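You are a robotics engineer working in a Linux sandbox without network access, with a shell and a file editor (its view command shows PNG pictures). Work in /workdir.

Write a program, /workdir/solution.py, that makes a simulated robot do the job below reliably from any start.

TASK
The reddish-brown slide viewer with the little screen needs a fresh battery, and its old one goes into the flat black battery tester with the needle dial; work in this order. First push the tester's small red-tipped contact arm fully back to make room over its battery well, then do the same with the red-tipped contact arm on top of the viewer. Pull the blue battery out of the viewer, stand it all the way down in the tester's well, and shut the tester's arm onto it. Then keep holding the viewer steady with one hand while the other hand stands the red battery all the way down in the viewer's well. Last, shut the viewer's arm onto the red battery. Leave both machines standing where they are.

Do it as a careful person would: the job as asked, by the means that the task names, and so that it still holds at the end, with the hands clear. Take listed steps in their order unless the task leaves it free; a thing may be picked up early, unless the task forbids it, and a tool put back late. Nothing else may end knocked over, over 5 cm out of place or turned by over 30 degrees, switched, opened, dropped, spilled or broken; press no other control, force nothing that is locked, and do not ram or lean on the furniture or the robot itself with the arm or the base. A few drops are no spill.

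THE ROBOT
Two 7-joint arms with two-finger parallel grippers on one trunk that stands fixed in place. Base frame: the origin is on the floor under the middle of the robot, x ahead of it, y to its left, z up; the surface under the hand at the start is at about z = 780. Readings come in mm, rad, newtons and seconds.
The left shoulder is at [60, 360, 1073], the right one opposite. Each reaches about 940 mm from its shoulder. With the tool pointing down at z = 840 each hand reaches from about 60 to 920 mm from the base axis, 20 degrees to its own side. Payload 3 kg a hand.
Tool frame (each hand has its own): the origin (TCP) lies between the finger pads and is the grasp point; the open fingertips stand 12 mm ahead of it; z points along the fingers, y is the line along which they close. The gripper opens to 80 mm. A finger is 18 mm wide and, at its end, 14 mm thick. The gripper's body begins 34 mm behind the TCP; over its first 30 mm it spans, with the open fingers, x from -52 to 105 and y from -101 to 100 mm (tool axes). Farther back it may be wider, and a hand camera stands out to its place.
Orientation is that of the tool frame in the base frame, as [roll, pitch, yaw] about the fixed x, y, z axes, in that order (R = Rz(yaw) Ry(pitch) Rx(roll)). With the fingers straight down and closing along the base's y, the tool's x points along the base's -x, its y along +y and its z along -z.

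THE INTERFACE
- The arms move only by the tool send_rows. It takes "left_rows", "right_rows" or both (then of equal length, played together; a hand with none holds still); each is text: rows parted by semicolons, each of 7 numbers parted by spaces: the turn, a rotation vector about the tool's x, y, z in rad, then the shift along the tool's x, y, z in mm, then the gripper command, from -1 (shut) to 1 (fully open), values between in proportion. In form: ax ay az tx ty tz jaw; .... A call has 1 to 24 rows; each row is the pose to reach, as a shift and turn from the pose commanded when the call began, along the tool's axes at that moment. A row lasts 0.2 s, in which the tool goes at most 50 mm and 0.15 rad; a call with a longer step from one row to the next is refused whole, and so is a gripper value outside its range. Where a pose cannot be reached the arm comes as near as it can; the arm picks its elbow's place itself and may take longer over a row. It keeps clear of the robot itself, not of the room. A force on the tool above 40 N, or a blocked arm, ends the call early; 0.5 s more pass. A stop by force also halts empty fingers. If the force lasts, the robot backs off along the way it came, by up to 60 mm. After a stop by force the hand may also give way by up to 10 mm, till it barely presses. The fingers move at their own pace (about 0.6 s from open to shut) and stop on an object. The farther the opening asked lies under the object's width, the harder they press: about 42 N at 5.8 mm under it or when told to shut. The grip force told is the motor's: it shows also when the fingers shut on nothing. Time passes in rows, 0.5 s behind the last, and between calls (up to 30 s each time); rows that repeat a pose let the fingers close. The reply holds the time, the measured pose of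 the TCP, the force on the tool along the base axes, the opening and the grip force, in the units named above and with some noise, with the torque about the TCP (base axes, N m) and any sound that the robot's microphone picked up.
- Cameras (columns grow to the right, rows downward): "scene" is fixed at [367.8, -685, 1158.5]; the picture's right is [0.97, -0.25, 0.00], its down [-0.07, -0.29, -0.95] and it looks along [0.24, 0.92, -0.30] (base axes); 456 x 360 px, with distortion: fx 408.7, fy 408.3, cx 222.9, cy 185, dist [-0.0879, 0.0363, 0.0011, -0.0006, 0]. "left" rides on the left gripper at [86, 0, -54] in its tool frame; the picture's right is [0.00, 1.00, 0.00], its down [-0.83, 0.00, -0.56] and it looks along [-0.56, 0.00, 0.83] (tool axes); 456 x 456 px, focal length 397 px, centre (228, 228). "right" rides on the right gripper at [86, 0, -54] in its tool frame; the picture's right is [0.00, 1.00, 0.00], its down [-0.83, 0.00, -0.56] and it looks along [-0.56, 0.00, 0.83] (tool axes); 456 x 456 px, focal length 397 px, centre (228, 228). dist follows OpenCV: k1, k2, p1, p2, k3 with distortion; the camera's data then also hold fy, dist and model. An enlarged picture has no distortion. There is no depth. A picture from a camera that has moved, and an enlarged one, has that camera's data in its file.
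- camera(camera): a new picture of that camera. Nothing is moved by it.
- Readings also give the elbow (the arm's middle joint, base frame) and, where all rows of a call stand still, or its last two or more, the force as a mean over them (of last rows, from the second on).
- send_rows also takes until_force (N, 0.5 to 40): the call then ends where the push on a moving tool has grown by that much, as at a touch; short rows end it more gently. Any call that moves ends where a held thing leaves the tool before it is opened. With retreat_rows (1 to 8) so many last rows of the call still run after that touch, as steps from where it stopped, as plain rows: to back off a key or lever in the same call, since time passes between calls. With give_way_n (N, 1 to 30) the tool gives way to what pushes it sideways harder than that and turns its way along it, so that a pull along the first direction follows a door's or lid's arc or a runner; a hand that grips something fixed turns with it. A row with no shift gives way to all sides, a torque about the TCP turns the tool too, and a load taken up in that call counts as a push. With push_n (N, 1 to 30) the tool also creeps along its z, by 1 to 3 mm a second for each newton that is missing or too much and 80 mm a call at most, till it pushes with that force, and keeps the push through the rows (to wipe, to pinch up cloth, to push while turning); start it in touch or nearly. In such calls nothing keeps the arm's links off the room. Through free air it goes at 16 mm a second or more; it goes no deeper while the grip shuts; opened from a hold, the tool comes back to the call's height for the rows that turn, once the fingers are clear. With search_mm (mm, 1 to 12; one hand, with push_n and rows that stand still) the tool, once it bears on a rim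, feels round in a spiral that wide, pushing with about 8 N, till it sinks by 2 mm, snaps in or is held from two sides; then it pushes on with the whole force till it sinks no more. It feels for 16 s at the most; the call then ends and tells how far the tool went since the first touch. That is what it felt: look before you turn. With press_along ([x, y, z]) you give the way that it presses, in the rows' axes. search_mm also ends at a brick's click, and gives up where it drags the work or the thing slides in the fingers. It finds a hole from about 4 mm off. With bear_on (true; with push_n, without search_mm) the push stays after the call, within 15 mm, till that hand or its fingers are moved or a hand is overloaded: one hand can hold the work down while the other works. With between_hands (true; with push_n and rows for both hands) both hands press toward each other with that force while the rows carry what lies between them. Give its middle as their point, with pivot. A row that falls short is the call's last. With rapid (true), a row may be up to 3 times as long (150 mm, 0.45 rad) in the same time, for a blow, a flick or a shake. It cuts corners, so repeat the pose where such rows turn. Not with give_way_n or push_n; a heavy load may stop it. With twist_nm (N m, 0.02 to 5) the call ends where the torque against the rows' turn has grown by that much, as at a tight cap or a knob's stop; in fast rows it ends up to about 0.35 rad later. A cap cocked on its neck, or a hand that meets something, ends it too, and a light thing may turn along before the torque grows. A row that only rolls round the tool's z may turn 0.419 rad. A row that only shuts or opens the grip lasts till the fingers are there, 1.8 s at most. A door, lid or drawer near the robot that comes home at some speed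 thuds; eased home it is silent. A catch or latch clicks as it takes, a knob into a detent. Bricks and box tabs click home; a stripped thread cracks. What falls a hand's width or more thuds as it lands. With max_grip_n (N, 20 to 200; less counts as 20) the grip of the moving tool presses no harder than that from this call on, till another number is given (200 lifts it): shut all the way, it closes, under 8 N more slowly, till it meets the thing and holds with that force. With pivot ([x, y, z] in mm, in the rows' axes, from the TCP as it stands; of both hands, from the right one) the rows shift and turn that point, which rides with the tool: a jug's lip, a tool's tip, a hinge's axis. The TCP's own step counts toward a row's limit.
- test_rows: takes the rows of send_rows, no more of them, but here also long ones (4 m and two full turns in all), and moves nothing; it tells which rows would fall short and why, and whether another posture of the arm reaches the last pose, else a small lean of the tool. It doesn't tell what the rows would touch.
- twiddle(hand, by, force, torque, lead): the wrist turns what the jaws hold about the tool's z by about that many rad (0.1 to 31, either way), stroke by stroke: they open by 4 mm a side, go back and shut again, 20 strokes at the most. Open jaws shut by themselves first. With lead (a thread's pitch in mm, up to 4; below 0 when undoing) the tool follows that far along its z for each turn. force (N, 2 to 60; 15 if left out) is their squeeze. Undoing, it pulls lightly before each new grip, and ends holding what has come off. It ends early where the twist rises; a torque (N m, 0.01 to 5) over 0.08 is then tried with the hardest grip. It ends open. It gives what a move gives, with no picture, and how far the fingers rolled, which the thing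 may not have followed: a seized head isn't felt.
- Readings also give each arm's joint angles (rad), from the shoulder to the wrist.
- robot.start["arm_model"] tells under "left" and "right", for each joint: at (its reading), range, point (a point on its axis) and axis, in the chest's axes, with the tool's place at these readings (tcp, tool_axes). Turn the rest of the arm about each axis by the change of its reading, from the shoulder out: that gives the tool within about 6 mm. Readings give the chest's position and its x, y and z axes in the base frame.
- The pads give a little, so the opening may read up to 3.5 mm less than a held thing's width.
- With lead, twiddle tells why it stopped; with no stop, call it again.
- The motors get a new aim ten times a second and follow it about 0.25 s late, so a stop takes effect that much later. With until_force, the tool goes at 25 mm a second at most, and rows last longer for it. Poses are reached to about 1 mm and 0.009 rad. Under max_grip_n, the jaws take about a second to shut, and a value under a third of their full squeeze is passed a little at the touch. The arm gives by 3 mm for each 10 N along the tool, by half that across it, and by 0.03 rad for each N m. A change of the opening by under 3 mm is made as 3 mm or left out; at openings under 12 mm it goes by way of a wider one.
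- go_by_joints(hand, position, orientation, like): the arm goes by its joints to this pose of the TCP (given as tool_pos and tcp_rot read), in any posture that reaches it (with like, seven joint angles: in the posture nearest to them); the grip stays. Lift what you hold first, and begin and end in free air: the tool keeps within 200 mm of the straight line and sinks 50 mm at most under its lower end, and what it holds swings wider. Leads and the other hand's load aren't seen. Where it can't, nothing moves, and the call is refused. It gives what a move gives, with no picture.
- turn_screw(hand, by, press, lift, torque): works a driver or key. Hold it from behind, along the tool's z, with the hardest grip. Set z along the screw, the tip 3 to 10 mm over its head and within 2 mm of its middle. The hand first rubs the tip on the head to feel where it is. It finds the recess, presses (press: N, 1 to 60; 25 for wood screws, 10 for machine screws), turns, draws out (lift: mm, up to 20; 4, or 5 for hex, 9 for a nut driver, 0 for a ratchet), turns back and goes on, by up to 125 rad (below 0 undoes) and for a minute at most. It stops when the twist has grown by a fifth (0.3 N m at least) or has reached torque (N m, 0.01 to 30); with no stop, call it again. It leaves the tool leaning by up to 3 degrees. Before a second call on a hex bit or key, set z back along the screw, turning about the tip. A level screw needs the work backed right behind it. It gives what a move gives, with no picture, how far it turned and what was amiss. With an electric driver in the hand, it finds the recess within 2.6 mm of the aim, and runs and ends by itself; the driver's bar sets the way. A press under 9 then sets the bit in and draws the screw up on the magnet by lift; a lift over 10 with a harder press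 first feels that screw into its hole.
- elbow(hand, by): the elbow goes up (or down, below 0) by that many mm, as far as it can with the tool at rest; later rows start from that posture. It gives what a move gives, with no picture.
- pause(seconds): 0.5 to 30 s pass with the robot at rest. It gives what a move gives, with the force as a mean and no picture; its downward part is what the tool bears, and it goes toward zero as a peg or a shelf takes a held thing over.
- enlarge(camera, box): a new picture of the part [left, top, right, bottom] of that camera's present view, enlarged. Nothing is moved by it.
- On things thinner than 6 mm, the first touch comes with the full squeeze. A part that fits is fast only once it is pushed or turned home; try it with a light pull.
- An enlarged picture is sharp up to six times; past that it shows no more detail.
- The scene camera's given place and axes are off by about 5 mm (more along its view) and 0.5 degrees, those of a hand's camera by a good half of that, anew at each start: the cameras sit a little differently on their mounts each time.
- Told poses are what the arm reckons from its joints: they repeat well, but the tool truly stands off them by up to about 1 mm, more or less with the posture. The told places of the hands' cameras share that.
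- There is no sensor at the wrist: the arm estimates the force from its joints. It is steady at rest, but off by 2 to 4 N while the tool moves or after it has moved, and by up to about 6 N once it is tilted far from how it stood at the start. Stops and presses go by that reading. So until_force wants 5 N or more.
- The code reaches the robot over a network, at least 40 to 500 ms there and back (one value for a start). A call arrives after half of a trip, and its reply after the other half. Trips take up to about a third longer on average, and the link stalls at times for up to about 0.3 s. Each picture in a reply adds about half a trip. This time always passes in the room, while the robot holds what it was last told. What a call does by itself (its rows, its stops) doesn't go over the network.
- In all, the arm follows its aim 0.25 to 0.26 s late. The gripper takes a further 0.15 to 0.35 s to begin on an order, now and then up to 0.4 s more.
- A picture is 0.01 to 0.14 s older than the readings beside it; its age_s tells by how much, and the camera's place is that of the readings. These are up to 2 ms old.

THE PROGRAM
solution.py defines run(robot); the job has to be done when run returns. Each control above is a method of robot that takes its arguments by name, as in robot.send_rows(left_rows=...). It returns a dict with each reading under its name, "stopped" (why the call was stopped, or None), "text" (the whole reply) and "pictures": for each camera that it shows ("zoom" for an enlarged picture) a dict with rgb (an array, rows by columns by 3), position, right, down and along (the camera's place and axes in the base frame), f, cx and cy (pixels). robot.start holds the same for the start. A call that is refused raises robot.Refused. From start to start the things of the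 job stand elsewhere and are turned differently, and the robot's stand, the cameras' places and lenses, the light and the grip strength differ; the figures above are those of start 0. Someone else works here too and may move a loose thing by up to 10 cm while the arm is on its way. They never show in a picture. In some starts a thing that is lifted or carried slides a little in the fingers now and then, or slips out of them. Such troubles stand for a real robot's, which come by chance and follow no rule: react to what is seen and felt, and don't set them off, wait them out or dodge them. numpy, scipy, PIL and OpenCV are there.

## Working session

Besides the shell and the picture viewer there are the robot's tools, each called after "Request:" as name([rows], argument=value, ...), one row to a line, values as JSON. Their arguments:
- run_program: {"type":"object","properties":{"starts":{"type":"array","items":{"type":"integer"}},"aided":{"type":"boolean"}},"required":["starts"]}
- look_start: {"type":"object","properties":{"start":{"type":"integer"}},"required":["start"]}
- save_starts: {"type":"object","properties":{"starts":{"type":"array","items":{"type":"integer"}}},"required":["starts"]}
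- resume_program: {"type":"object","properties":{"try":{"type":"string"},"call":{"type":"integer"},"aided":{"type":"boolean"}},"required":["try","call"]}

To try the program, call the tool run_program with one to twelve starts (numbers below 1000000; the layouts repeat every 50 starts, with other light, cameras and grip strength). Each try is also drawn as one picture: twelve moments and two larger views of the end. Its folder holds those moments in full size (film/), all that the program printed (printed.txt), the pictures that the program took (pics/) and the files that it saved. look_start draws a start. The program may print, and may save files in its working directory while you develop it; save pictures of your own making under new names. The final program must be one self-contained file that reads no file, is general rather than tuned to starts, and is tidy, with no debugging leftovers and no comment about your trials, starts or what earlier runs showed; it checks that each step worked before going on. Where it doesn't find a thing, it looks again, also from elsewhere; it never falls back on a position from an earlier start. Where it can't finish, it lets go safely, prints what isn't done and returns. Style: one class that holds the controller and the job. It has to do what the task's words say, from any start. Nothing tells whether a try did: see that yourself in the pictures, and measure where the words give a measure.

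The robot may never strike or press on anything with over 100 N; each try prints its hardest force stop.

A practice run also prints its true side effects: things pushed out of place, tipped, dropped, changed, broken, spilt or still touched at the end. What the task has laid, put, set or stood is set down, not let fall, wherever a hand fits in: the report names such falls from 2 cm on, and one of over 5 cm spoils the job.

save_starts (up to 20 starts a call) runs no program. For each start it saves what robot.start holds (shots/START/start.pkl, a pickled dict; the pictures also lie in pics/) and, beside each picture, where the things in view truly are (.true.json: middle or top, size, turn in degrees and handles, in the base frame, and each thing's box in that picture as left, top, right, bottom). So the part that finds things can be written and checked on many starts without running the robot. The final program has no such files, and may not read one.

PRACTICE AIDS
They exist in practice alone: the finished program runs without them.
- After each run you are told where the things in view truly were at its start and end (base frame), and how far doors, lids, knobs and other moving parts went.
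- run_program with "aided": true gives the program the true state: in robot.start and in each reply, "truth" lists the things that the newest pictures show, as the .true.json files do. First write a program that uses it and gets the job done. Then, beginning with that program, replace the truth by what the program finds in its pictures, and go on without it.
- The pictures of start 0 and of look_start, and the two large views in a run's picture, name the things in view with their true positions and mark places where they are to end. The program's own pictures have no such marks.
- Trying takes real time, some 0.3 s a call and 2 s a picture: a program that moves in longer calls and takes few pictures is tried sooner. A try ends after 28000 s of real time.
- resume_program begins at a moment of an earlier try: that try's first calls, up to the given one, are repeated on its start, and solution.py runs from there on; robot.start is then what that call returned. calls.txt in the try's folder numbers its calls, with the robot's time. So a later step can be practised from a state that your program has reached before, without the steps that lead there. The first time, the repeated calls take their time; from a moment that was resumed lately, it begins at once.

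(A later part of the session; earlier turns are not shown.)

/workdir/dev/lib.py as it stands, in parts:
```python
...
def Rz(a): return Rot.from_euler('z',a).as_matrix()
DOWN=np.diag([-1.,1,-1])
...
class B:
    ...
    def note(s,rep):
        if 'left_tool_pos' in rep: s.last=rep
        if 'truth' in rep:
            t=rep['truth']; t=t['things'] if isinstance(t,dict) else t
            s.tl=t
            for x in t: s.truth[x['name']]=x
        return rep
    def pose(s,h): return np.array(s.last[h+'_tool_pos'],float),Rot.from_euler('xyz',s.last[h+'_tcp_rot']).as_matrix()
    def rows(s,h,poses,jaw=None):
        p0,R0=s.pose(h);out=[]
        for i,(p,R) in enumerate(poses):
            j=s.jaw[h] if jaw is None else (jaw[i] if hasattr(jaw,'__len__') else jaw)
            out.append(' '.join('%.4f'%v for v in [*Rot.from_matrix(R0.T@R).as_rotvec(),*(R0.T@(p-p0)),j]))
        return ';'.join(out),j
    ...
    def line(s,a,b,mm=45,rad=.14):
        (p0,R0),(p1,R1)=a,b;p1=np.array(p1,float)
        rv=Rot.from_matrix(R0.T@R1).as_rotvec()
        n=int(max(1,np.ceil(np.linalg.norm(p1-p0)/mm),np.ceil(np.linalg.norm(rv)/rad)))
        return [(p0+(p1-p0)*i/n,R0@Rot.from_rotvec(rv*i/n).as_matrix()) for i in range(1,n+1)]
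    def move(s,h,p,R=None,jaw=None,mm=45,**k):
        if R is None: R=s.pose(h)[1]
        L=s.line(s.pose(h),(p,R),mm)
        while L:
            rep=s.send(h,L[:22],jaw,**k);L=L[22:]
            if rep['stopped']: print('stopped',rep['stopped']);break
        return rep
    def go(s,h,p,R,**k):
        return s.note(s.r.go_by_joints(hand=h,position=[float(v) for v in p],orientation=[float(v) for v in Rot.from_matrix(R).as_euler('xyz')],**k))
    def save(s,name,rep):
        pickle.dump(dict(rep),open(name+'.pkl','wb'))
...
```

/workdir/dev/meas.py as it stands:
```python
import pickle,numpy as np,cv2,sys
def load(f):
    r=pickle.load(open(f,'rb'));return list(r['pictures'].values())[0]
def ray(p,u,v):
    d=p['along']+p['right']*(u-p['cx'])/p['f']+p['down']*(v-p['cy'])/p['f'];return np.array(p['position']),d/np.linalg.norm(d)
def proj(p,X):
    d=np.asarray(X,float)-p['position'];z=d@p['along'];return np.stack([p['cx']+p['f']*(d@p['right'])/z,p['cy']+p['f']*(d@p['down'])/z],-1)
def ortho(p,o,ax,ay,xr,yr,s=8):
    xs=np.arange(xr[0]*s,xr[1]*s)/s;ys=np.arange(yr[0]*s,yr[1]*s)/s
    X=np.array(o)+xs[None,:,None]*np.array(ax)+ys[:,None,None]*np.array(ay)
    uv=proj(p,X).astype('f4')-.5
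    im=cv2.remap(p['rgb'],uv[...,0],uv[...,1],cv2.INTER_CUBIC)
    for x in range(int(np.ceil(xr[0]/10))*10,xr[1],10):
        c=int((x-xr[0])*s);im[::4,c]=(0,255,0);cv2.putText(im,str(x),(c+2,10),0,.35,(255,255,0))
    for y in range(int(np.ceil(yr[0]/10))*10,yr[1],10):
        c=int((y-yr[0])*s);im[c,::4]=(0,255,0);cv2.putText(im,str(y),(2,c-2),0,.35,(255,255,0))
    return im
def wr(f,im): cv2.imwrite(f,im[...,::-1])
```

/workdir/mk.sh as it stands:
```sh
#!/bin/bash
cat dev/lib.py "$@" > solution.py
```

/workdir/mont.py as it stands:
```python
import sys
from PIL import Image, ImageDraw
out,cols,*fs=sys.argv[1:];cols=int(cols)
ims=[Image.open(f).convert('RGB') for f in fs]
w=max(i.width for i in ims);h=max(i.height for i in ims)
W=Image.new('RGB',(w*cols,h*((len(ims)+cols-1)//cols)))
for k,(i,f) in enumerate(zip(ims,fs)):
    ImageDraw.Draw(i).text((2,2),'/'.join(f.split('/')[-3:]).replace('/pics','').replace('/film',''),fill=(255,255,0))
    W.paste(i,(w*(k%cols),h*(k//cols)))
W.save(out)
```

```bash
cd /workdir; grep -v '^\[\]' runs/005_start6/printed.txt | head -14; cd runs/005_start6/pics; ls *.png | tr '\n' ' '; python3 /workdir/mont.py /workdir/pics/a.png 4 $(ls *.png | grep -v ^000 | sed -n '1,2p;5p;7p;12,13p;18p;21p')
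```

```text
open [561.7, 140.3, 851.6] F [0.0, 0.9, 0.6] T [-0.01, -0.09, 0.06] w 31.6 [(-0.0, [577.0, 140.0, 846.0], None, None), (None, [580.0, 180.0, 812.0], -90.0, 0)] []
pinch [561.7, 140.2, 851.7] F [-0.4, 0.9, 0.9] T [-0.04, -0.09, 0.11] w 15.6 [(0.0, [578.0, 140.0, 846.0], None, None), (None, [580.0, 180.0, 812.0], -90.0, 0)] []
3 [562.7, 140.3, 852.8] F [0.6, 0.4, -2.7] T [0.01, -0.08, 0.1] w 15.6 [(0.2, [578.0, 140.0, 847.0], None, None), (None, [580.0, 180.0, 812.0], -90.0, 1)] []
6 [562.7, 139.6, 856.0] F [0.9, 1.5, -3.1] T [-0.29, 0.04, -0.01] w 15.6 [(0.2, [578.0, 139.0, 849.0], None, None), (None, [579.0, 179.0, 814.0], -90.0, 3)] []
10 [563.8, 140.0, 858.4] F [1.4, 1.1, -3.7] T [-0.17, 0.09, 0.05] w 15.6 [(0.2, [579.0, 139.0, 851.0], None, None), (None, [578.0, 179.0, 816.0], -90.0, 6)] []
20 [566.3, 139.6, 865.8] F [1.0, 0.7, -1.1] T [-0.04, 0.23, 0.05] w 15.6 [(0.2, [580.0, 139.0, 856.0], None, None), (None, [574.0, 179.0, 821.0], -90.0, 14)] []
30 [570.8, 140.9, 874.0] F [-0.5, 1.5, -4.2] T [-0.29, -0.07, -0.13] w 15.6 [(0.3, [583.0, 140.0, 862.0], None, None), (None, [572.0, 179.0, 828.0], -90.0, 23)] []
40 [576.3, 139.2, 876.9] F [1.2, 1.7, -2.9] T [-0.48, 0.08, -0.04] w 15.6 [(0.3, [586.0, 139.0, 863.0], None, None), (None, [570.0, 178.0, 831.0], -90.0, 32)] []
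50 [582.4, 140.0, 882.6] F [0.5, 2.6, -0.7] T [-0.46, -0.01, 0.09] w 15.6 [(0.3, [591.0, 139.0, 868.0], None, None), (None, [574.0, 177.0, 834.0], -88.0, 31)] []
rel [582.4, 140.0, 882.6] F [0.0, 2.7, 2.4] T [-0.26, 0.04, 0.12] w 31.6 [(-0.0, [553.0, 133.0, 846.0], None, None), (None, [555.0, 173.0, 812.0], -89.0, 0)] []
up [582.3, 140.2, 982.3] F [0.8, 1.2, 1.3] T [-0.1, 0.04, 0.03] w 31.6 [(-0.0, [553.0, 133.0, 846.0], None, None), (None, [555.0, 173.0, 812.0], -89.0, 0)] []
open [515.6, -323.7, 880.6] F [1.6, 1.3, 0.5] T [0.1, 0.23, -0.06] w 32.5 [(1.8, [528.0, -333.0, 877.0], None, None), (None, [542.0, -293.0, 827.0], -124.0, 0)] []
pinch [515.6, -323.8, 880.6] F [1.5, 1.6, 0.5] T [0.15, 0.14, -0.06] w 15.6 [(1.7, [528.0, -332.0, 877.0], None, None), (None, [542.0, -292.0, 827.0], -124.0, 0)] []
3 [515.1, -324.9, 883.7] F [0.7, 0.9, -0.8] T [0.04, 0.33, 0.0] w 15.6 [(5.7, [527.0, -332.0, 879.0], None, None), (None, [542.0, -293.0, 827.0], -124.0, 0)] []
000_left.png 000_right.png 000_scene.png 004_left.png 008_left.png 011_left.png 015_left.png 018_left.png 021_left.png 025_left.png 028_left.png 032_left.png 035_left.png 039_left.png 045_right.png 048_right.png 052_right.png 055_right.png 059_right.png 062_right.png 065_right.png 069_right.png 072_right.png 076_right.png 079_right.png 
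```

View /workdir/pics/a.png

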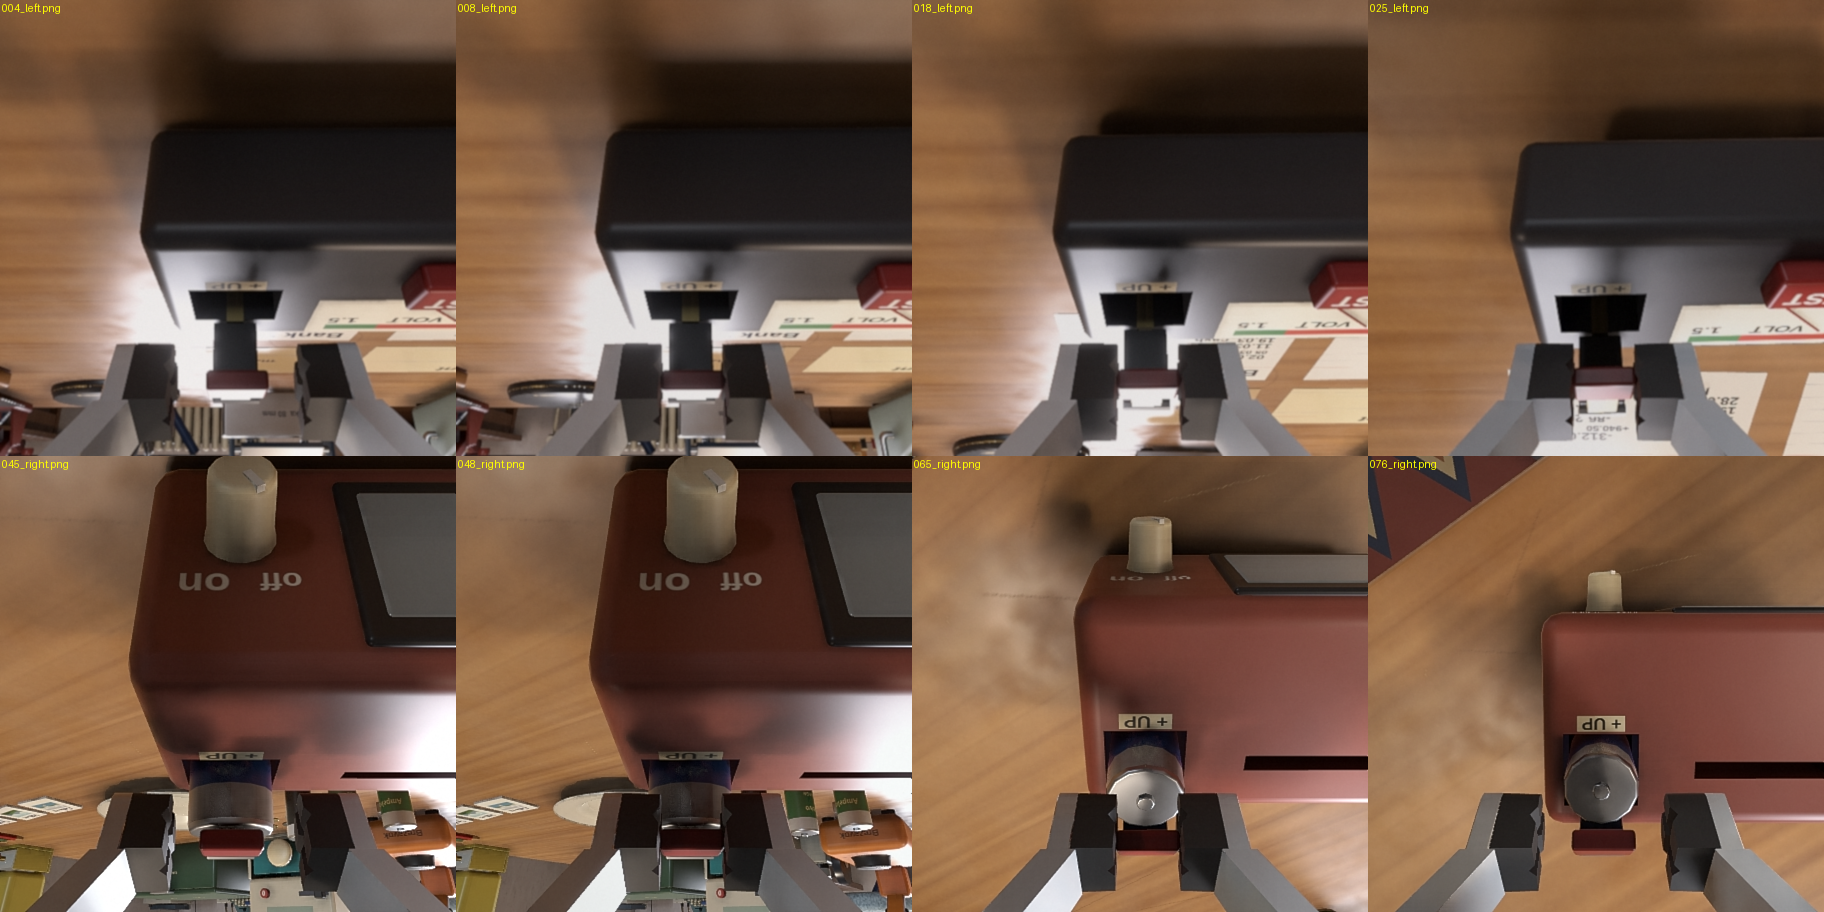

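```bash
cd /workdir; cat > dev/ex4.py <<'E'
def run(robot):
    b=B(robot)
    print([(t['name'],t.get('centre'),t.get('size')) for t in b.tl])
    def test(h,p,R):
        t,_=b.rows(h,b.line(b.pose(h),(p,R),8,.14)[:24])
        r=robot.test_rows(**{h+'_rows':t});print({k:v for k,v in r.items() if k not in('truth','pictures')})
    b.move('left',[550,150,1000],DOWN);b.move('right',[550,-150,1000],DOWN)
    test('right',[550,30,1000],DOWN)
    r=b.move('right',[550,30,1000],DOWN,mm=10);print(r['text'])
    b.save('c0',robot.camera(camera='scene'));b.save('r0',b.last)
    b.move('right',[550,-150,1000],DOWN)
    b.move('left',[550,150,1000],Rz(np.pi/2)@DOWN@Rot.from_euler('y',0).as_matrix())
    b.move('left',[550,150,1000],DOWN);b.move('left',[550,100,1000],Rz(-np.pi/2)@DOWN)
    b.move('right',[550,-150,1000],Rz(np.pi/2)@DOWN)
    test('right',[550,30,1000],Rz(np.pi/2)@DOWN)
    r=b.move('right',[550,30,1000],Rz(np.pi/2)@DOWN,mm=10);print(r['text'])
    b.save('c1',robot.camera(camera='scene'));b.save('r1',b.last)
    b.move('right',[550,-250,1000]);
    test('right',[550,-250,1000],Rz(np.pi/2)@DOWN)
    r=b.go('right',[500,-400,1100],DOWN,like=[0,-.3,.5,2.2,0,1,.3]);print(r['text'])
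    for k in range(3):
        r=b.move('right',[500,-400,1100-20*k],DOWN);print(r['right_joint angles'],r['right_tool_pos'])
    r=b.move('right',[700,-200,1000],DOWN);print(r['right_joint angles'],r['right_tool_pos'])
    for k in range(4):
        r=b.move('right',[700,-200,1000],DOWN);print(r['right_joint angles'],r['right_tool_pos'],r['right_tcp_rot'])
    for k in range(4):
        r=b.move('right',[701,-198,999],DOWN);print(r['right_joint angles'],r['right_tool_pos'],r['right_tcp_rot'])
    b.save('c2',robot.camera(camera='scene'));b.save('r2',b.last)
    r=b.note(robot.camera(camera='right'))
    print([(t['name'],t.get('centre'),t.get('size')) for t in b.tl])
    try: r=b.go('right',[1100,-200,1000],DOWN)
    except robot.Refused as e: print('refused',e)
E
./mk.sh dev/ex4.py
```

```text
(no output)
```

Request:
run_program(starts=[15], aided=true)

```text
start 15: the program ran to its end; ended at 57 s after 31 calls; force stops 1, the hardest at 53 N; side effects: none; picture: runs/006_start15/film.png
truly, at the start (base frame, mm): tester contact arm middle [577.0, 140.0, 846.0], turned to -0.0 degrees (shut 0.0, open 100.0); viewer contact arm middle [705.0, -306.0, 877.0], turned to 1.8 degrees (shut 0.0, open 100.0); battery middle [705.0, -299.0, 850.0], turned -177.0 degrees; tester well top [585.0, 140.0, 795.0], turned -90.0 degrees; slide viewer middle [665.0, -318.0, 827.0], turned 3.0 degrees; battery middle [627.0, -88.0, 805.0], turned -10.0 degrees; viewer battery well top [705.0, -299.0, 825.0], turned 3.0 degrees; stamp pad middle [550.0, 550.0, 787.0], turned 90.0 degrees; viewer switch middle [706.0, -368.0, 816.0], turned to 0.0 degrees (shut 0.0, open 60.0); tare key middle [702.0, 486.0, 805.0], slid to -0.0 (shut 0.0, open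 4.0); letter scale middle [770.0, 530.0, 794.0], turned -95.0 degrees
truly, at the end (base frame, mm): tester contact arm middle [577.0, 140.0, 846.0], turned to -0.0 degrees (shut 0.0, open 100.0); viewer contact arm middle [705.0, -306.0, 877.0], turned to 1.8 degrees (shut 0.0, open 100.0); battery middle [705.0, -299.0, 850.0], turned -177.0 degrees; tester well top [585.0, 140.0, 795.0], turned -90.0 degrees; slide viewer middle [665.0, -318.0, 827.0], turned 3.0 degrees; battery middle [627.0, -88.0, 805.0], turned -10.0 degrees; viewer battery well top [705.0, -299.0, 825.0], turned 3.0 degrees; test key middle [560.0, 202.0, 824.0], slid to -0.0 (shut 0.0, open 4.0); battery tester middle [580.0, 180.0, 812.0], turned -90.0 degrees; rechargeable battery middle [800.0, -340.0, 805.0], turned -71.0 degrees; rubber stamp middle [875.0, -120.0, 819.0], turned -90.0 degrees; staple strip middle [865.0, -230.0, 783.0], turned -90.0 degrees; staple strip middle [865.0, -265.0, 783.0], turned -83.0 degrees; old statement middle [722.0, 160.0, 780.0], turned -92.0 degrees; rechargeable battery middle [800.0, -385.0, 805.0], turned -180.0 degrees; staple strip middle [865.0, -300.0, 783.0], turned -76.0 degrees
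truly, parts that move: tester contact arm turns from 0 (shut) to 100 (open) degrees: -0 at the start, -0 to -0 on the way, -0 at the end; viewer contact arm turns from 0 (shut) to 100 (open) degrees: 1.8 at the start, 1.8 to 1.8 on the way, 1.8 at the end; viewer switch turns from 0 (shut) to 60 (open) degrees: 0 at the start, 0 to 0 on the way, 0 at the end; tare key slides from 0 (shut) to 4 (open) mm: -0 at the start, -0 to -0 on the way, -0 at the end; test key slides from 0 (shut) to 4 (open) mm: -0 at the start, -0 to -0 on the way, -0 at the end
.1]
right_tool_pos: [499.9, -400.2, 1099.8]
right_tcp_rot: [-3.141, -0.002, 3.138]
right_wrist_force: [0.6, -1.0, -0.3]
right_torque: [0.16, 0.12, 0.01]
right_gripper_width: 80.0
right_finger_force: 0.0
right_joint angles: [-0.19, -0.342, 0.091, 2.356, 0.033, 1.127, -0.115]
right_elbow: [33.0, -346.9, 1397.8]
chest position: [-0.1, -0.2, 1073.0]
chest axes: [[1.0, -0.0001, 0.0], [0.0001, 1.0, 0.0001], [0.0, -0.0001, 1.0]]
stops so far: 1, the hardest at 53 N
[-0.19, -0.342, 0.091, 2.358, 0.033, 1.126, -0.117] [500.0, -400.2, 1099.9]
[-0.187, -0.332, 0.089, 2.402, 0.037, 1.065, -0.127] [499.4, -399.5, 1081.0]
[-0.188, -0.304, 0.093, 2.428, 0.031, 1.019, -0.115] [499.9, -400.3, 1060.1]
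[0.028, 0.419, 0.251, 1.695, -0.12, 1.049, 0.319] [700.7, -200.0, 999.5]
[0.023, 0.41, 0.255, 1.707, -0.11, 1.035, 0.312] [700.1, -200.0, 1000.3] [3.134, 0.002, 3.14]
[0.026, 0.41, 0.251, 1.705, -0.12, 1.035, 0.319] [700.4, -200.2, 1000.2] [-3.138, 0.005, 3.14]
[0.024, 0.417, 0.253, 1.696, -0.112, 1.047, 0.314] [700.1, -199.7, 999.3] [3.138, -0.007, 3.14]
[0.024, 0.408, 0.253, 1.709, -0.117, 1.037, 0.312] [699.7, -200.3, 1000.1] [-3.142, 0.001, -3.136]
[0.03, 0.417, 0.251, 1.698, -0.119, 1.038, 0.325] [701.2, -198.1, 998.9] [-3.142, 0.002, 3.136]
[0.028, 0.417, 0.253, 1.7, -0.119, 1.038, 0.316] [701.2, -198.3, 999.0] [3.141, 0.001, -3.138]
[0.028, 0.417, 0.253, 1.7, -0.119, 1.038, 0.316] [701.1, -198.2, 999.0] [3.141, 0.001, -3.138]
[0.031, 0.422, 0.251, 1.689, -0.119, 1.052, 0.326] [700.8, -197.0, 998.8] [-3.138, -0.007, 3.137]
[('tester contact arm', [577.0, 140.0, 846.0], None), ('viewer contact arm', [705.0, -306.0, 877.0], None), ('battery', [705.0, -299.0, 850.0], [26.0, 26.0, 50.0]), ('tester well', None, [29.0, 29.0]), ('slide viewer', [665.0, -318.0, 827.0], [128.0, 85.0, 94.0]), ('battery', [627.0, -88.0, 805.0], [26.0, 26.0, 50.0]), ('viewer battery well', None, [29.0, 29.0]), ('test key', [560.0, 202.0, 824.0], None), ('battery tester', [580.0, 180.0, 812.0], [130.0, 80.0, 64.0]), ('rechargeable battery', [800.0, -340.0, 805.0], [26.0, 26.0, 50.0]), ('rubber stamp', [875.0, -120.0, 819.0], [62.0, 32.0, 78.0]), ('staple strip', [865.0, -230.0, 783.0], [13.0, 40.0, 6.0]), ('staple strip', [865.0, -265.0, 783.0], [13.0, 40.0, 6.0]), ('old statement', [722.0, 160.0, 780.0], [148.0, 105.0, 0.0]), ('rechargeable battery', [800.0, -385.0, 805.0], [26.0, 26.0, 50.0]), ('staple strip', [865.0, -300.0, 783.0], [13.0, 40.0, 6.0])]
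refused it found no way there; nothing moved
```

```bash
cd /workdir; head -c 6000 runs/006_start15/printed.txt; cd runs/006_start15/pics;  python3 /workdir/mont.py /workdir/pics/a.png 3 $(ls *scene.png | grep -v ^000)
```

```text
[('tester contact arm', [577.0, 140.0, 846.0], None), ('viewer contact arm', [705.0, -306.0, 877.0], None), ('battery', [705.0, -299.0, 850.0], [26.0, 26.0, 50.0]), ('tester well', None, [29.0, 29.0]), ('slide viewer', [665.0, -318.0, 827.0], [128.0, 85.0, 94.0]), ('battery', [627.0, -88.0, 805.0], [26.0, 26.0, 50.0]), ('viewer battery well', None, [29.0, 29.0]), ('stamp pad', [550.0, 550.0, 787.0], [110.0, 76.0, 14.0]), ('viewer switch', [706.0, -368.0, 816.0], None), ('tare key', [702.0, 486.0, 805.0], None), ('letter scale', [770.0, 530.0, 794.0], [150.0, 180.0, 28.0])]
{'stopped': None, 'text': 'every row is in reach', 'every row is in reach': ''}
stopped stopped in row 16 (right hand): the force on the tool passed its limit at 53 N (the readings are from after the stop) (hand on the other arm); the commanded pose is now the measured one
time_s: 11.2
left_tool_pos: [555.4, 168.0, 997.3]
left_tcp_rot: [-3.046, 0.002, -3.112]
left_wrist_force: [0.5, 1.9, -2.4]
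left_torque: [-0.17, 0.15, 0.05]
left_gripper_width: 80.0
left_finger_force: 0.0
left_joint angles: [-0.201, 0.026, 0.553, 2.255, 0.101, 0.831, 0.314]
left_elbow: [146.0, 333.1, 1387.0]
right_tool_pos: [557.4, -23.6, 996.9]
right_tcp_rot: [3.049, -0.002, 3.134]
right_wrist_force: [1.0, -1.1, 0.3]
right_torque: [0.27, 0.05, -0.06]
right_gripper_width: 80.0
right_finger_force: 0.0
right_joint angles: [-0.297, 0.33, 0.927, 2.009, -0.239, 0.89, 0.75]
right_elbow: [222.0, -340.0, 1355.9]
right joints allow a turn about the tool's z of: [1.396, -4.887]
chest position: [0.4, 0.7, 1073.0]
chest axes: [[1.0, 0.0001, -0.0006], [-0.0001, 1.0, -0.0006], [0.0006, 0.0006, 1.0]]
stops so far: 1, the hardest at 53 N
stopped in row 16 (right hand): the force on the tool passed its limit at 53 N (the readings are from after the stop) (hand on the other arm); the commanded pose is now the measured one
{'stopped': None, 'text': 'right hand would fall short: row 21, 22, 23 (row 21: the arm would meet the other arm; short by 8.0 mm and 0.0 rad; no clear posture reaches the last pose from here; it does with the tool turned by [0.262, 0.0, 0.0] rad about the base axes)', 'right hand would fall short': 'row 21, 22, 23 (row 21: the arm would meet the other arm; short by 8.0 mm and 0.0 rad; no clear posture reaches the last pose from here; it does with the tool turned by [0.262, 0.0, 0.0] rad about the base axes)'}
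time_s: 33.9
left_tool_pos: [550.8, 103.5, 999.7]
left_tcp_rot: [3.138, 0.007, 1.578]
left_wrist_force: [-0.2, 7.5, 0.2]
left_torque: [-0.35, 0.12, -0.09]
left_gripper_width: 80.0
left_finger_force: 0.1
left_joint angles: [-0.124, 0.115, 0.614, 2.145, -0.079, 0.899, -1.026]
left_elbow: [168.0, 326.0, 1379.0]
right_tool_pos: [551.6, 0.7, 1000.3]
right_tcp_rot: [3.138, 0.007, -1.567]
right_wrist_force: [0.5, -8.2, -0.2]
right_torque: [0.36, -0.1, 0.12]
right_gripper_width: 80.0
right_finger_force: 0.2
right_joint angles: [-0.391, 0.541, 1.157, 1.899, -0.557, 1.075, -0.579]
right_elbow: [265.9, -363.0, 1326.9]
right hand out of reach, approached as far as the arm can: row 17 (row 17: the arm would meet the other arm; short by 8.0 mm and 0.0 rad)
right joints allow a turn about the tool's z of: [0.0, -3.316]
chest position: [-0.1, -0.1, 1073.0]
chest axes: [[1.0, 0.0, 0.0], [0.0, 1.0, 0.0], [0.0, 0.0, 1.0]]
stops so far: 1, the hardest at 53 N
{'stopped': None, 'text': 'every row is in reach', 'every row is in reach': ''}
time_s: 40.8
left_tool_pos: [550.0, 100.0, 1000.3]
left_tcp_rot: [3.138, -0.002, 1.576]
left_wrist_force: [-0.1, 0.3, -1.8]
left_torque: [-0.03, 0.26, 0.09]
left_gripper_width: 80.0
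left_finger_force: 0.0
left_joint angles: [-0.117, 0.12, 0.616, 2.136, -0.093, 0.906, -1.011]
left_elbow: [170.1, 325.1, 1379.1]
right_tool_pos: [499.9, -400.2, 1099.8]
right_tcp_rot: [-3.141, -0.002, 3.138]
right_wrist_force: [0.6, -1.0, -0.3]
right_torque: [0.16, 0.12, 0.01]
right_gripper_width: 80.0
right_finger_force: 0.0
right_joint angles: [-0.19, -0.342, 0.091, 2.356, 0.033, 1.127, -0.115]
right_elbow: [33.0, -346.9, 1397.8]
chest position: [-0.1, -0.2, 1073.0]
chest axes: [[1.0, -0.0001, 0.0], [0.0001, 1.0, 0.0001], [0.0, -0.0001, 1.0]]
stops so far: 1, the hardest at 53 N
[-0.19, -0.342, 0.091, 2.358, 0.033, 1.126, -0.117] [500.0, -400.2, 1099.9]
[-0.187, -0.332, 0.089, 2.402, 0.037, 1.065, -0.127] [499.4, -399.5, 1081.0]
[-0.188, -0.304, 0.093, 2.428, 0.031, 1.019, -0.115] [499.9, -400.3, 1060.1]
[0.028, 0.419, 0.251, 1.695, -0.12, 1.049, 0.319] [700.7, -200.0, 999.5]
[0.023, 0.41, 0.255, 1.707, -0.11, 1.035, 0.312] [700.1, -200.0, 1000.3] [3.134, 0.002, 3.14]
[0.026, 0.41, 0.251, 1.705, -0.12, 1.035, 0.319] [700.4, -200.2, 1000.2] [-3.138, 0.005, 3.14]
[0.024, 0.417, 0.253, 1.696, -0.112, 1.047, 0.314] [700.1, -199.7, 999.3] [3.138, -0.007, 3.14]
[0.024, 0.408, 0.253, 1.709, -0.117, 1.037, 0.312] [699.7, -200.3, 1000.1] [-3.142, 0.001, -3.136]
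[0.03, 0.417, 0.251, 1.698, -0.119, 1.038, 0.325] [701.2, -198.1, 998.9] [-3.142, 0.002, 3.136]
[0.028, 0.417, 0.253, 1.7, -0.119, 1.038, 0.316] [701.2, -198.3, 999.0] [3.141, 0.001, -3.138]
[0.028, 0.417, 0.253, 1.7, -0.119, 1.038, 0.316] [701.1, -198.2, 999.0] [3.141, 0.001, -3.138]
[0.031, 0.422, 0.251, 1.689, -0.119, 1.052, 0.326] [700.8, -197.0, 998.8] [-3.138, -0.007, 3.137]
[('tester contact arm', [577.0, 140.0, 846.0], None), ('viewer contact arm', [705.0, -306.0, 877.0], None), ('battery', [705.0, -299.0, 850.0], [26.0, 26.0, 50.0]), ('tester well', None, [29.0, 29.0]), ('slide viewer', [665.0, -318.0, 827.0], [128.0, 85.0, 94.0]), ('battery', [627.0, -88.0, 805.0], [26.0, 26.0, 50.0]), ('viewer battery well', None, [29.0, 29.0]), ('test key', [560.0, 202.0, 824.0], None), ('battery tester', [580.0, 180.0, 812.0], [130.0, 80.0, 64.0]), ('rechargeable battery', [800.0, -340.0, 805.0], [26.0, 26.0, 50.0]), ('rubber stamp', [875.0, -120.0, 819.0], [62.0, 32.0, 78.0]), ('staple strip', [865.0, -230.0, 783.0], [13.0, 40.0, 6.0]), ('staple strip', [865.0, -265.0, 783.0], [13.0, 40.0, 6.0]), ('old sta
```

View /workdir/pics/a.png

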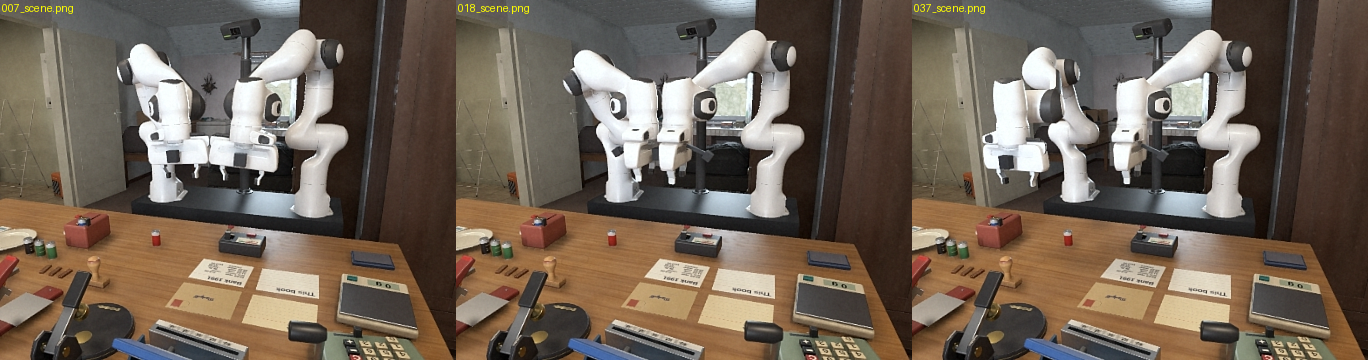

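```bash
cd /workdir; cat > dev/kin.py <<'E'
import numpy as np
from scipy.spatial.transform import Rotation as Rot
def turn(axis,a):
    K=np.array([[0,-axis[2],axis[1]],[axis[2],0,-axis[0]],[-axis[1],axis[0],0]])
    a=np.asarray(a)[...,None,None]
    return np.eye(3)+np.sin(a)*K+(1-np.cos(a))*(K@K)
def model(start,h):
    m=start['arm_model'][h];C=np.array(start['chest axes']).T;o=np.array(start['chest position'])
    ax=np.array(m['axis'])@C.T
    return dict(at=np.array(m['at']),range=np.array(m['range']),point=np.array(m['point'])@C.T+o,axis=ax/np.linalg.norm(ax,axis=1)[:,None],tcp=C@m['tcp']+o,R=Rot.from_matrix(C@np.array(m['tool_axes']).T).as_matrix())
def fk(m,q):
    q=np.atleast_2d(q);R=np.tile(np.eye(3),(len(q),1,1));t=np.zeros((len(q),3));P=[];A=[]
    for j in range(7):
        p=R@m['point'][j]+t;P.append(p);A.append(R@m['axis'][j])
        R=R@turn(m['axis'][j],q[:,j]-m['at'][j]);t=p-R@m['point'][j]
    return np.stack(P,1),np.stack(A,1),R@m['tcp']+t,R@m['R']
E
cat > /tmp/m.py <<'E'
import sys;sys.path.insert(0,'dev')
from meas import *
from kin import *
st=pickle.load(open('shots/15/start.pkl','rb'))
d='runs/006_start15/'
def spheres(h,q,w):
    m=model(st,h);P,A,t,R=fk(m,q);P,A,t,R=P[0],A[0],t[0],R[0];s=1 if h=='left' else -1
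    H=[(0,k*(w/2+7),3,11) for k in(-1,1)]+[(0,k*(w/2+16),-20,14) for k in(-1,1)]
    H+=[(0,y,z,24) for y in np.linspace(-82,82,7) for z in(-54,-84)]
    H+=[(-37,0,-57,22),(-37,0,-72,22),(52,0,-80,14),(92,0,-64,27),(0,0,-120,46),(0,0,-160,50),(0,0,-200,52),(0,0,-240,50),(0,s*62,-122,30),(0,-s*70,-122,28)]
    H=np.array(H,float);out=[np.c_[H[:,:3]@R.T+t,H[:,3]]]
    sh,up,el,wr=P[0],P[2],P[3],P[4]
    fa=A[4]*np.sign(A[4]@(wr-el));side=-s*A[5]
    L=[(wr,62),(wr+side*45,62),(wr+side*80,55),((wr+P[6]-R[:,2]*107)/2,55)]
    L+=[(wr-fa*70+side*75,45),(wr-fa*130+side*65,45),(wr-fa*190+side*35,55),(wr-fa*250,62),(wr-fa*310,65),(wr-fa*370,65),(el+A[3]*50,66),(el-A[3]*50,66)]
    L+=[(sh+(up-sh)*k,70) for k in(.3,.6,.9)]+[(sh+A[1]*k,75) for k in(-55,55)]
    out.append(np.array([[*p,r] for p,r in L]))
    return np.vstack(out),t
ims=[]
for k in range(3):
    p=load(d+f'c{k}.pkl');r=pickle.load(open(d+f'r{k}.pkl','rb'))
    im=cv2.resize(p['rgb'],None,fx=3,fy=3,interpolation=cv2.INTER_CUBIC)
    for h in('left','right'):
        S,t=spheres(h,r[h+'_joint angles'],80);print(t,r[h+'_tool_pos'])
        for s in S:
            dd=s[:3]-p['position'];c=np.array([dd@p['right'],dd@p['down'],dd@p['along']])
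            uv=cv2.projectPoints(c[None],np.zeros(3),np.zeros(3),np.array([[p['f'],0,p['cx']],[0,p['fy'],p['cy']],[0,0,1]]),p['dist'])[0][0,0]
            cv2.circle(im,tuple((uv*3).astype(int)),int(3*p['f']*s[3]/c[2]),(255,0,0) if h=='left' else (0,200,0),1)
    ims.append(im[:720,200:1100])
p=load('runs/004_start16/h1.pkl')
wr('pics/a.png',np.vstack([np.hstack(ims[:2]),np.hstack([ims[2],ims[2]*0])]))
E
python3 /tmp/m.py
```

```text
[554.31247853 167.63644438 997.05045624] [555.4, 168.0, 997.3]
[557.01057291 -24.33056623 997.3939667 ] [557.4, -23.6, 996.9]
[550.81818204 104.60504194 999.66566846] [550.8, 103.5, 999.7]
[5.51655700e+02 2.29741919e-01 1.00013581e+03] [551.6, 0.7, 1000.3]
[549.60910357 100.13303012 999.92118989] [550.0, 100.2, 1000.2]
[ 701.36227278 -197.73340964  999.17792992] [700.8, -197.0, 998.8]
```

View /workdir/pics/a.png

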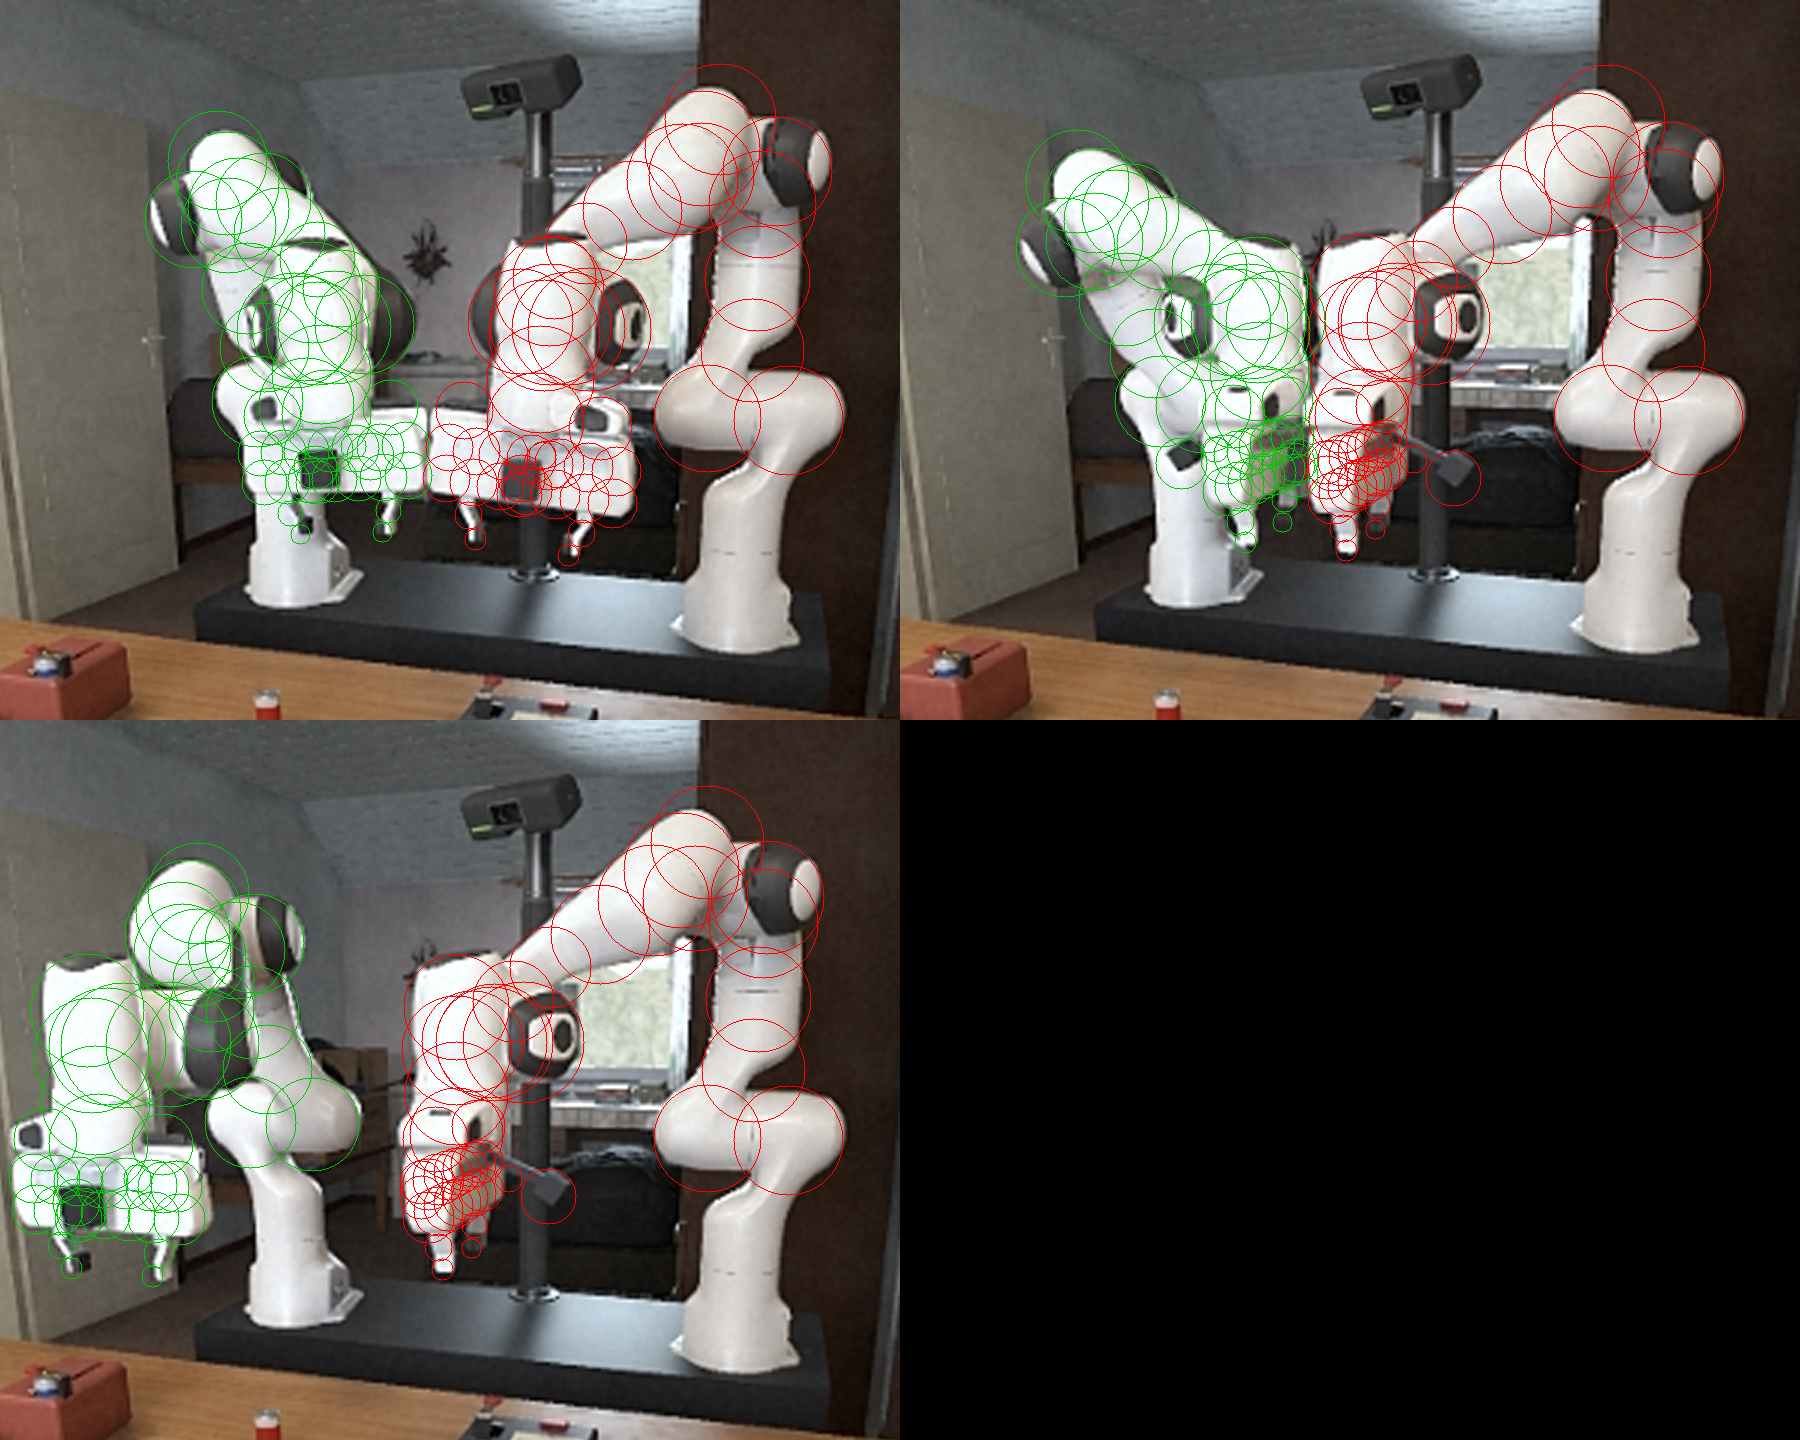

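```bash
cd /workdir; cat >> /tmp/m.py <<'E'
for k in range(3):
    r=pickle.load(open(d+f'r{k}.pkl','rb'))
    for h in('left','right'):
        P,A,t,R=fk(model(st,h),r[h+'_joint angles']);print(h,P[0,4].round(),A[0,5].round(2),P[0,6].round())
for s in (0,1,2,15,16):
    st=pickle.load(open(f'shots/{s}/start.pkl','rb'));print(s,[(np.round(st['arm_model'][h]['axis'],1).tolist()) for h in ('left','right')])
ims=[cv2.resize(load(d+f'c{k}.pkl')['rgb'][20:200,90:350],None,fx=3.5,fy=3.5,interpolation=cv2.INTER_CUBIC) for k in range(3)]
im=cv2.resize(pickle.load(open('shots/18/start.pkl','rb'))['pictures']['scene']['rgb'][0:180,50:400],(ims[0].shape[1],ims[0].shape[0]*260//350))
im=np.vstack([im,np.zeros((ims[0].shape[0]-im.shape[0],im.shape[1],3),'u1')])
wr('pics/a.png',np.vstack([np.hstack(ims[:2]),np.hstack([ims[2],im])]))
E
python3 /tmp/m.py
```

```text
[554.31247853 167.63644438 997.05045624] [555.4, 168.0, 997.3]
[557.01057291 -24.33056623 997.3939667 ] [557.4, -23.6, 996.9]
[550.81818204 104.60504194 999.66566846] [550.8, 103.5, 999.7]
[5.51655700e+02 2.29741919e-01 1.00013581e+03] [551.6, 0.7, 1000.3]
[549.60910357 100.13303012 999.92118989] [550.0, 100.2, 1000.2]
[ 701.36227278 -197.73340964  999.17792992] [700.8, -197.0, 998.8]
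left [ 469.  212. 1201.] [ 0.28  0.96 -0.09] [ 554.  177. 1097.]
right [ 492. -103. 1198.] [-0.68  0.73  0.07] [ 557.  -34. 1097.]
left [ 475.  151. 1206.] [ 0.51  0.86 -0.  ] [ 551.  105. 1100.]
right [ 504.  -75. 1207.] [-0.84  0.55  0.01] [ 552.   -0. 1100.]
left [ 474.  146. 1207.] [0.53 0.85 0.  ] [ 549.  100. 1100.]
right [ 619. -225. 1207.] [-0.32  0.95 -0.  ] [ 702. -197. 1099.]
0 [[[0.0, 0.0, -1.0], [0.2, 1.0, 0.0], [0.2, -0.1, -1.0], [0.4, 0.9, 0.0], [-0.8, 0.3, 0.5], [0.3, 0.9, 0.0], [0.0, -0.0, 1.0]], [[0.0, 0.0, 1.0], [-0.2, 1.0, 0.0], [-0.2, -0.0, 1.0], [-0.3, 1.0, -0.0], [0.8, 0.2, -0.5], [-0.3, 1.0, 0.0], [-0.0, 0.0, -1.0]]]
1 [[[0.0, 0.0, -1.0], [0.3, 0.9, 0.0], [-0.0, 0.0, -1.0], [0.4, 0.9, -0.0], [-0.8, 0.3, 0.5], [0.4, 0.9, -0.0], [0.0, 0.0, 1.0]], [[0.0, 0.0, 1.0], [-0.0, 1.0, 0.0], [-0.6, -0.0, 0.8], [-0.0, 1.0, -0.0], [1.0, 0.0, -0.3], [-0.0, 1.0, -0.0], [0.0, -0.0, -1.0]]]
2 [[[0.0, 0.0, -1.0], [0.5, 0.8, 0.0], [0.2, -0.2, -1.0], [0.6, 0.8, 0.0], [-0.7, 0.5, 0.5], [0.6, 0.8, -0.0], [0.0, -0.0, 1.0]], [[0.0, 0.0, 1.0], [0.2, 1.0, 0.0], [-0.3, 0.0, 1.0], [0.2, 1.0, 0.0], [0.9, -0.1, -0.4], [0.2, 1.0, 0.0], [-0.0, 0.0, -1.0]]]
15 [[[0.0, 0.0, -1.0], [-0.5, 0.8, 0.0], [0.3, 0.2, -0.9], [-0.5, 0.8, 0.0], [-0.7, -0.5, 0.5], [-0.5, 0.8, 0.0], [-0.0, -0.0, 1.0]], [[0.0, 0.0, 1.0], [0.0, 1.0, 0.0], [-0.5, 0.0, 0.9], [-0.1, 1.0, -0.0], [0.9, 0.0, -0.4], [-0.0, 1.0, 0.0], [-0.0, 0.0, -1.0]]]
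16 [[[0.0, 0.0, -1.0], [0.3, 1.0, 0.0], [0.2, -0.0, -1.0], [0.4, 0.9, 0.0], [-0.8, 0.3, 0.5], [0.3, 0.9, 0.0], [0.0, -0.0, 1.0]], [[0.0, 0.0, 1.0], [-0.1, 1.0, 0.0], [-0.3, -0.0, 1.0], [-0.2, 1.0, -0.0], [0.9, 0.1, -0.4], [-0.1, 1.0, 0.0], [0.0, 0.0, -1.0]]]
```

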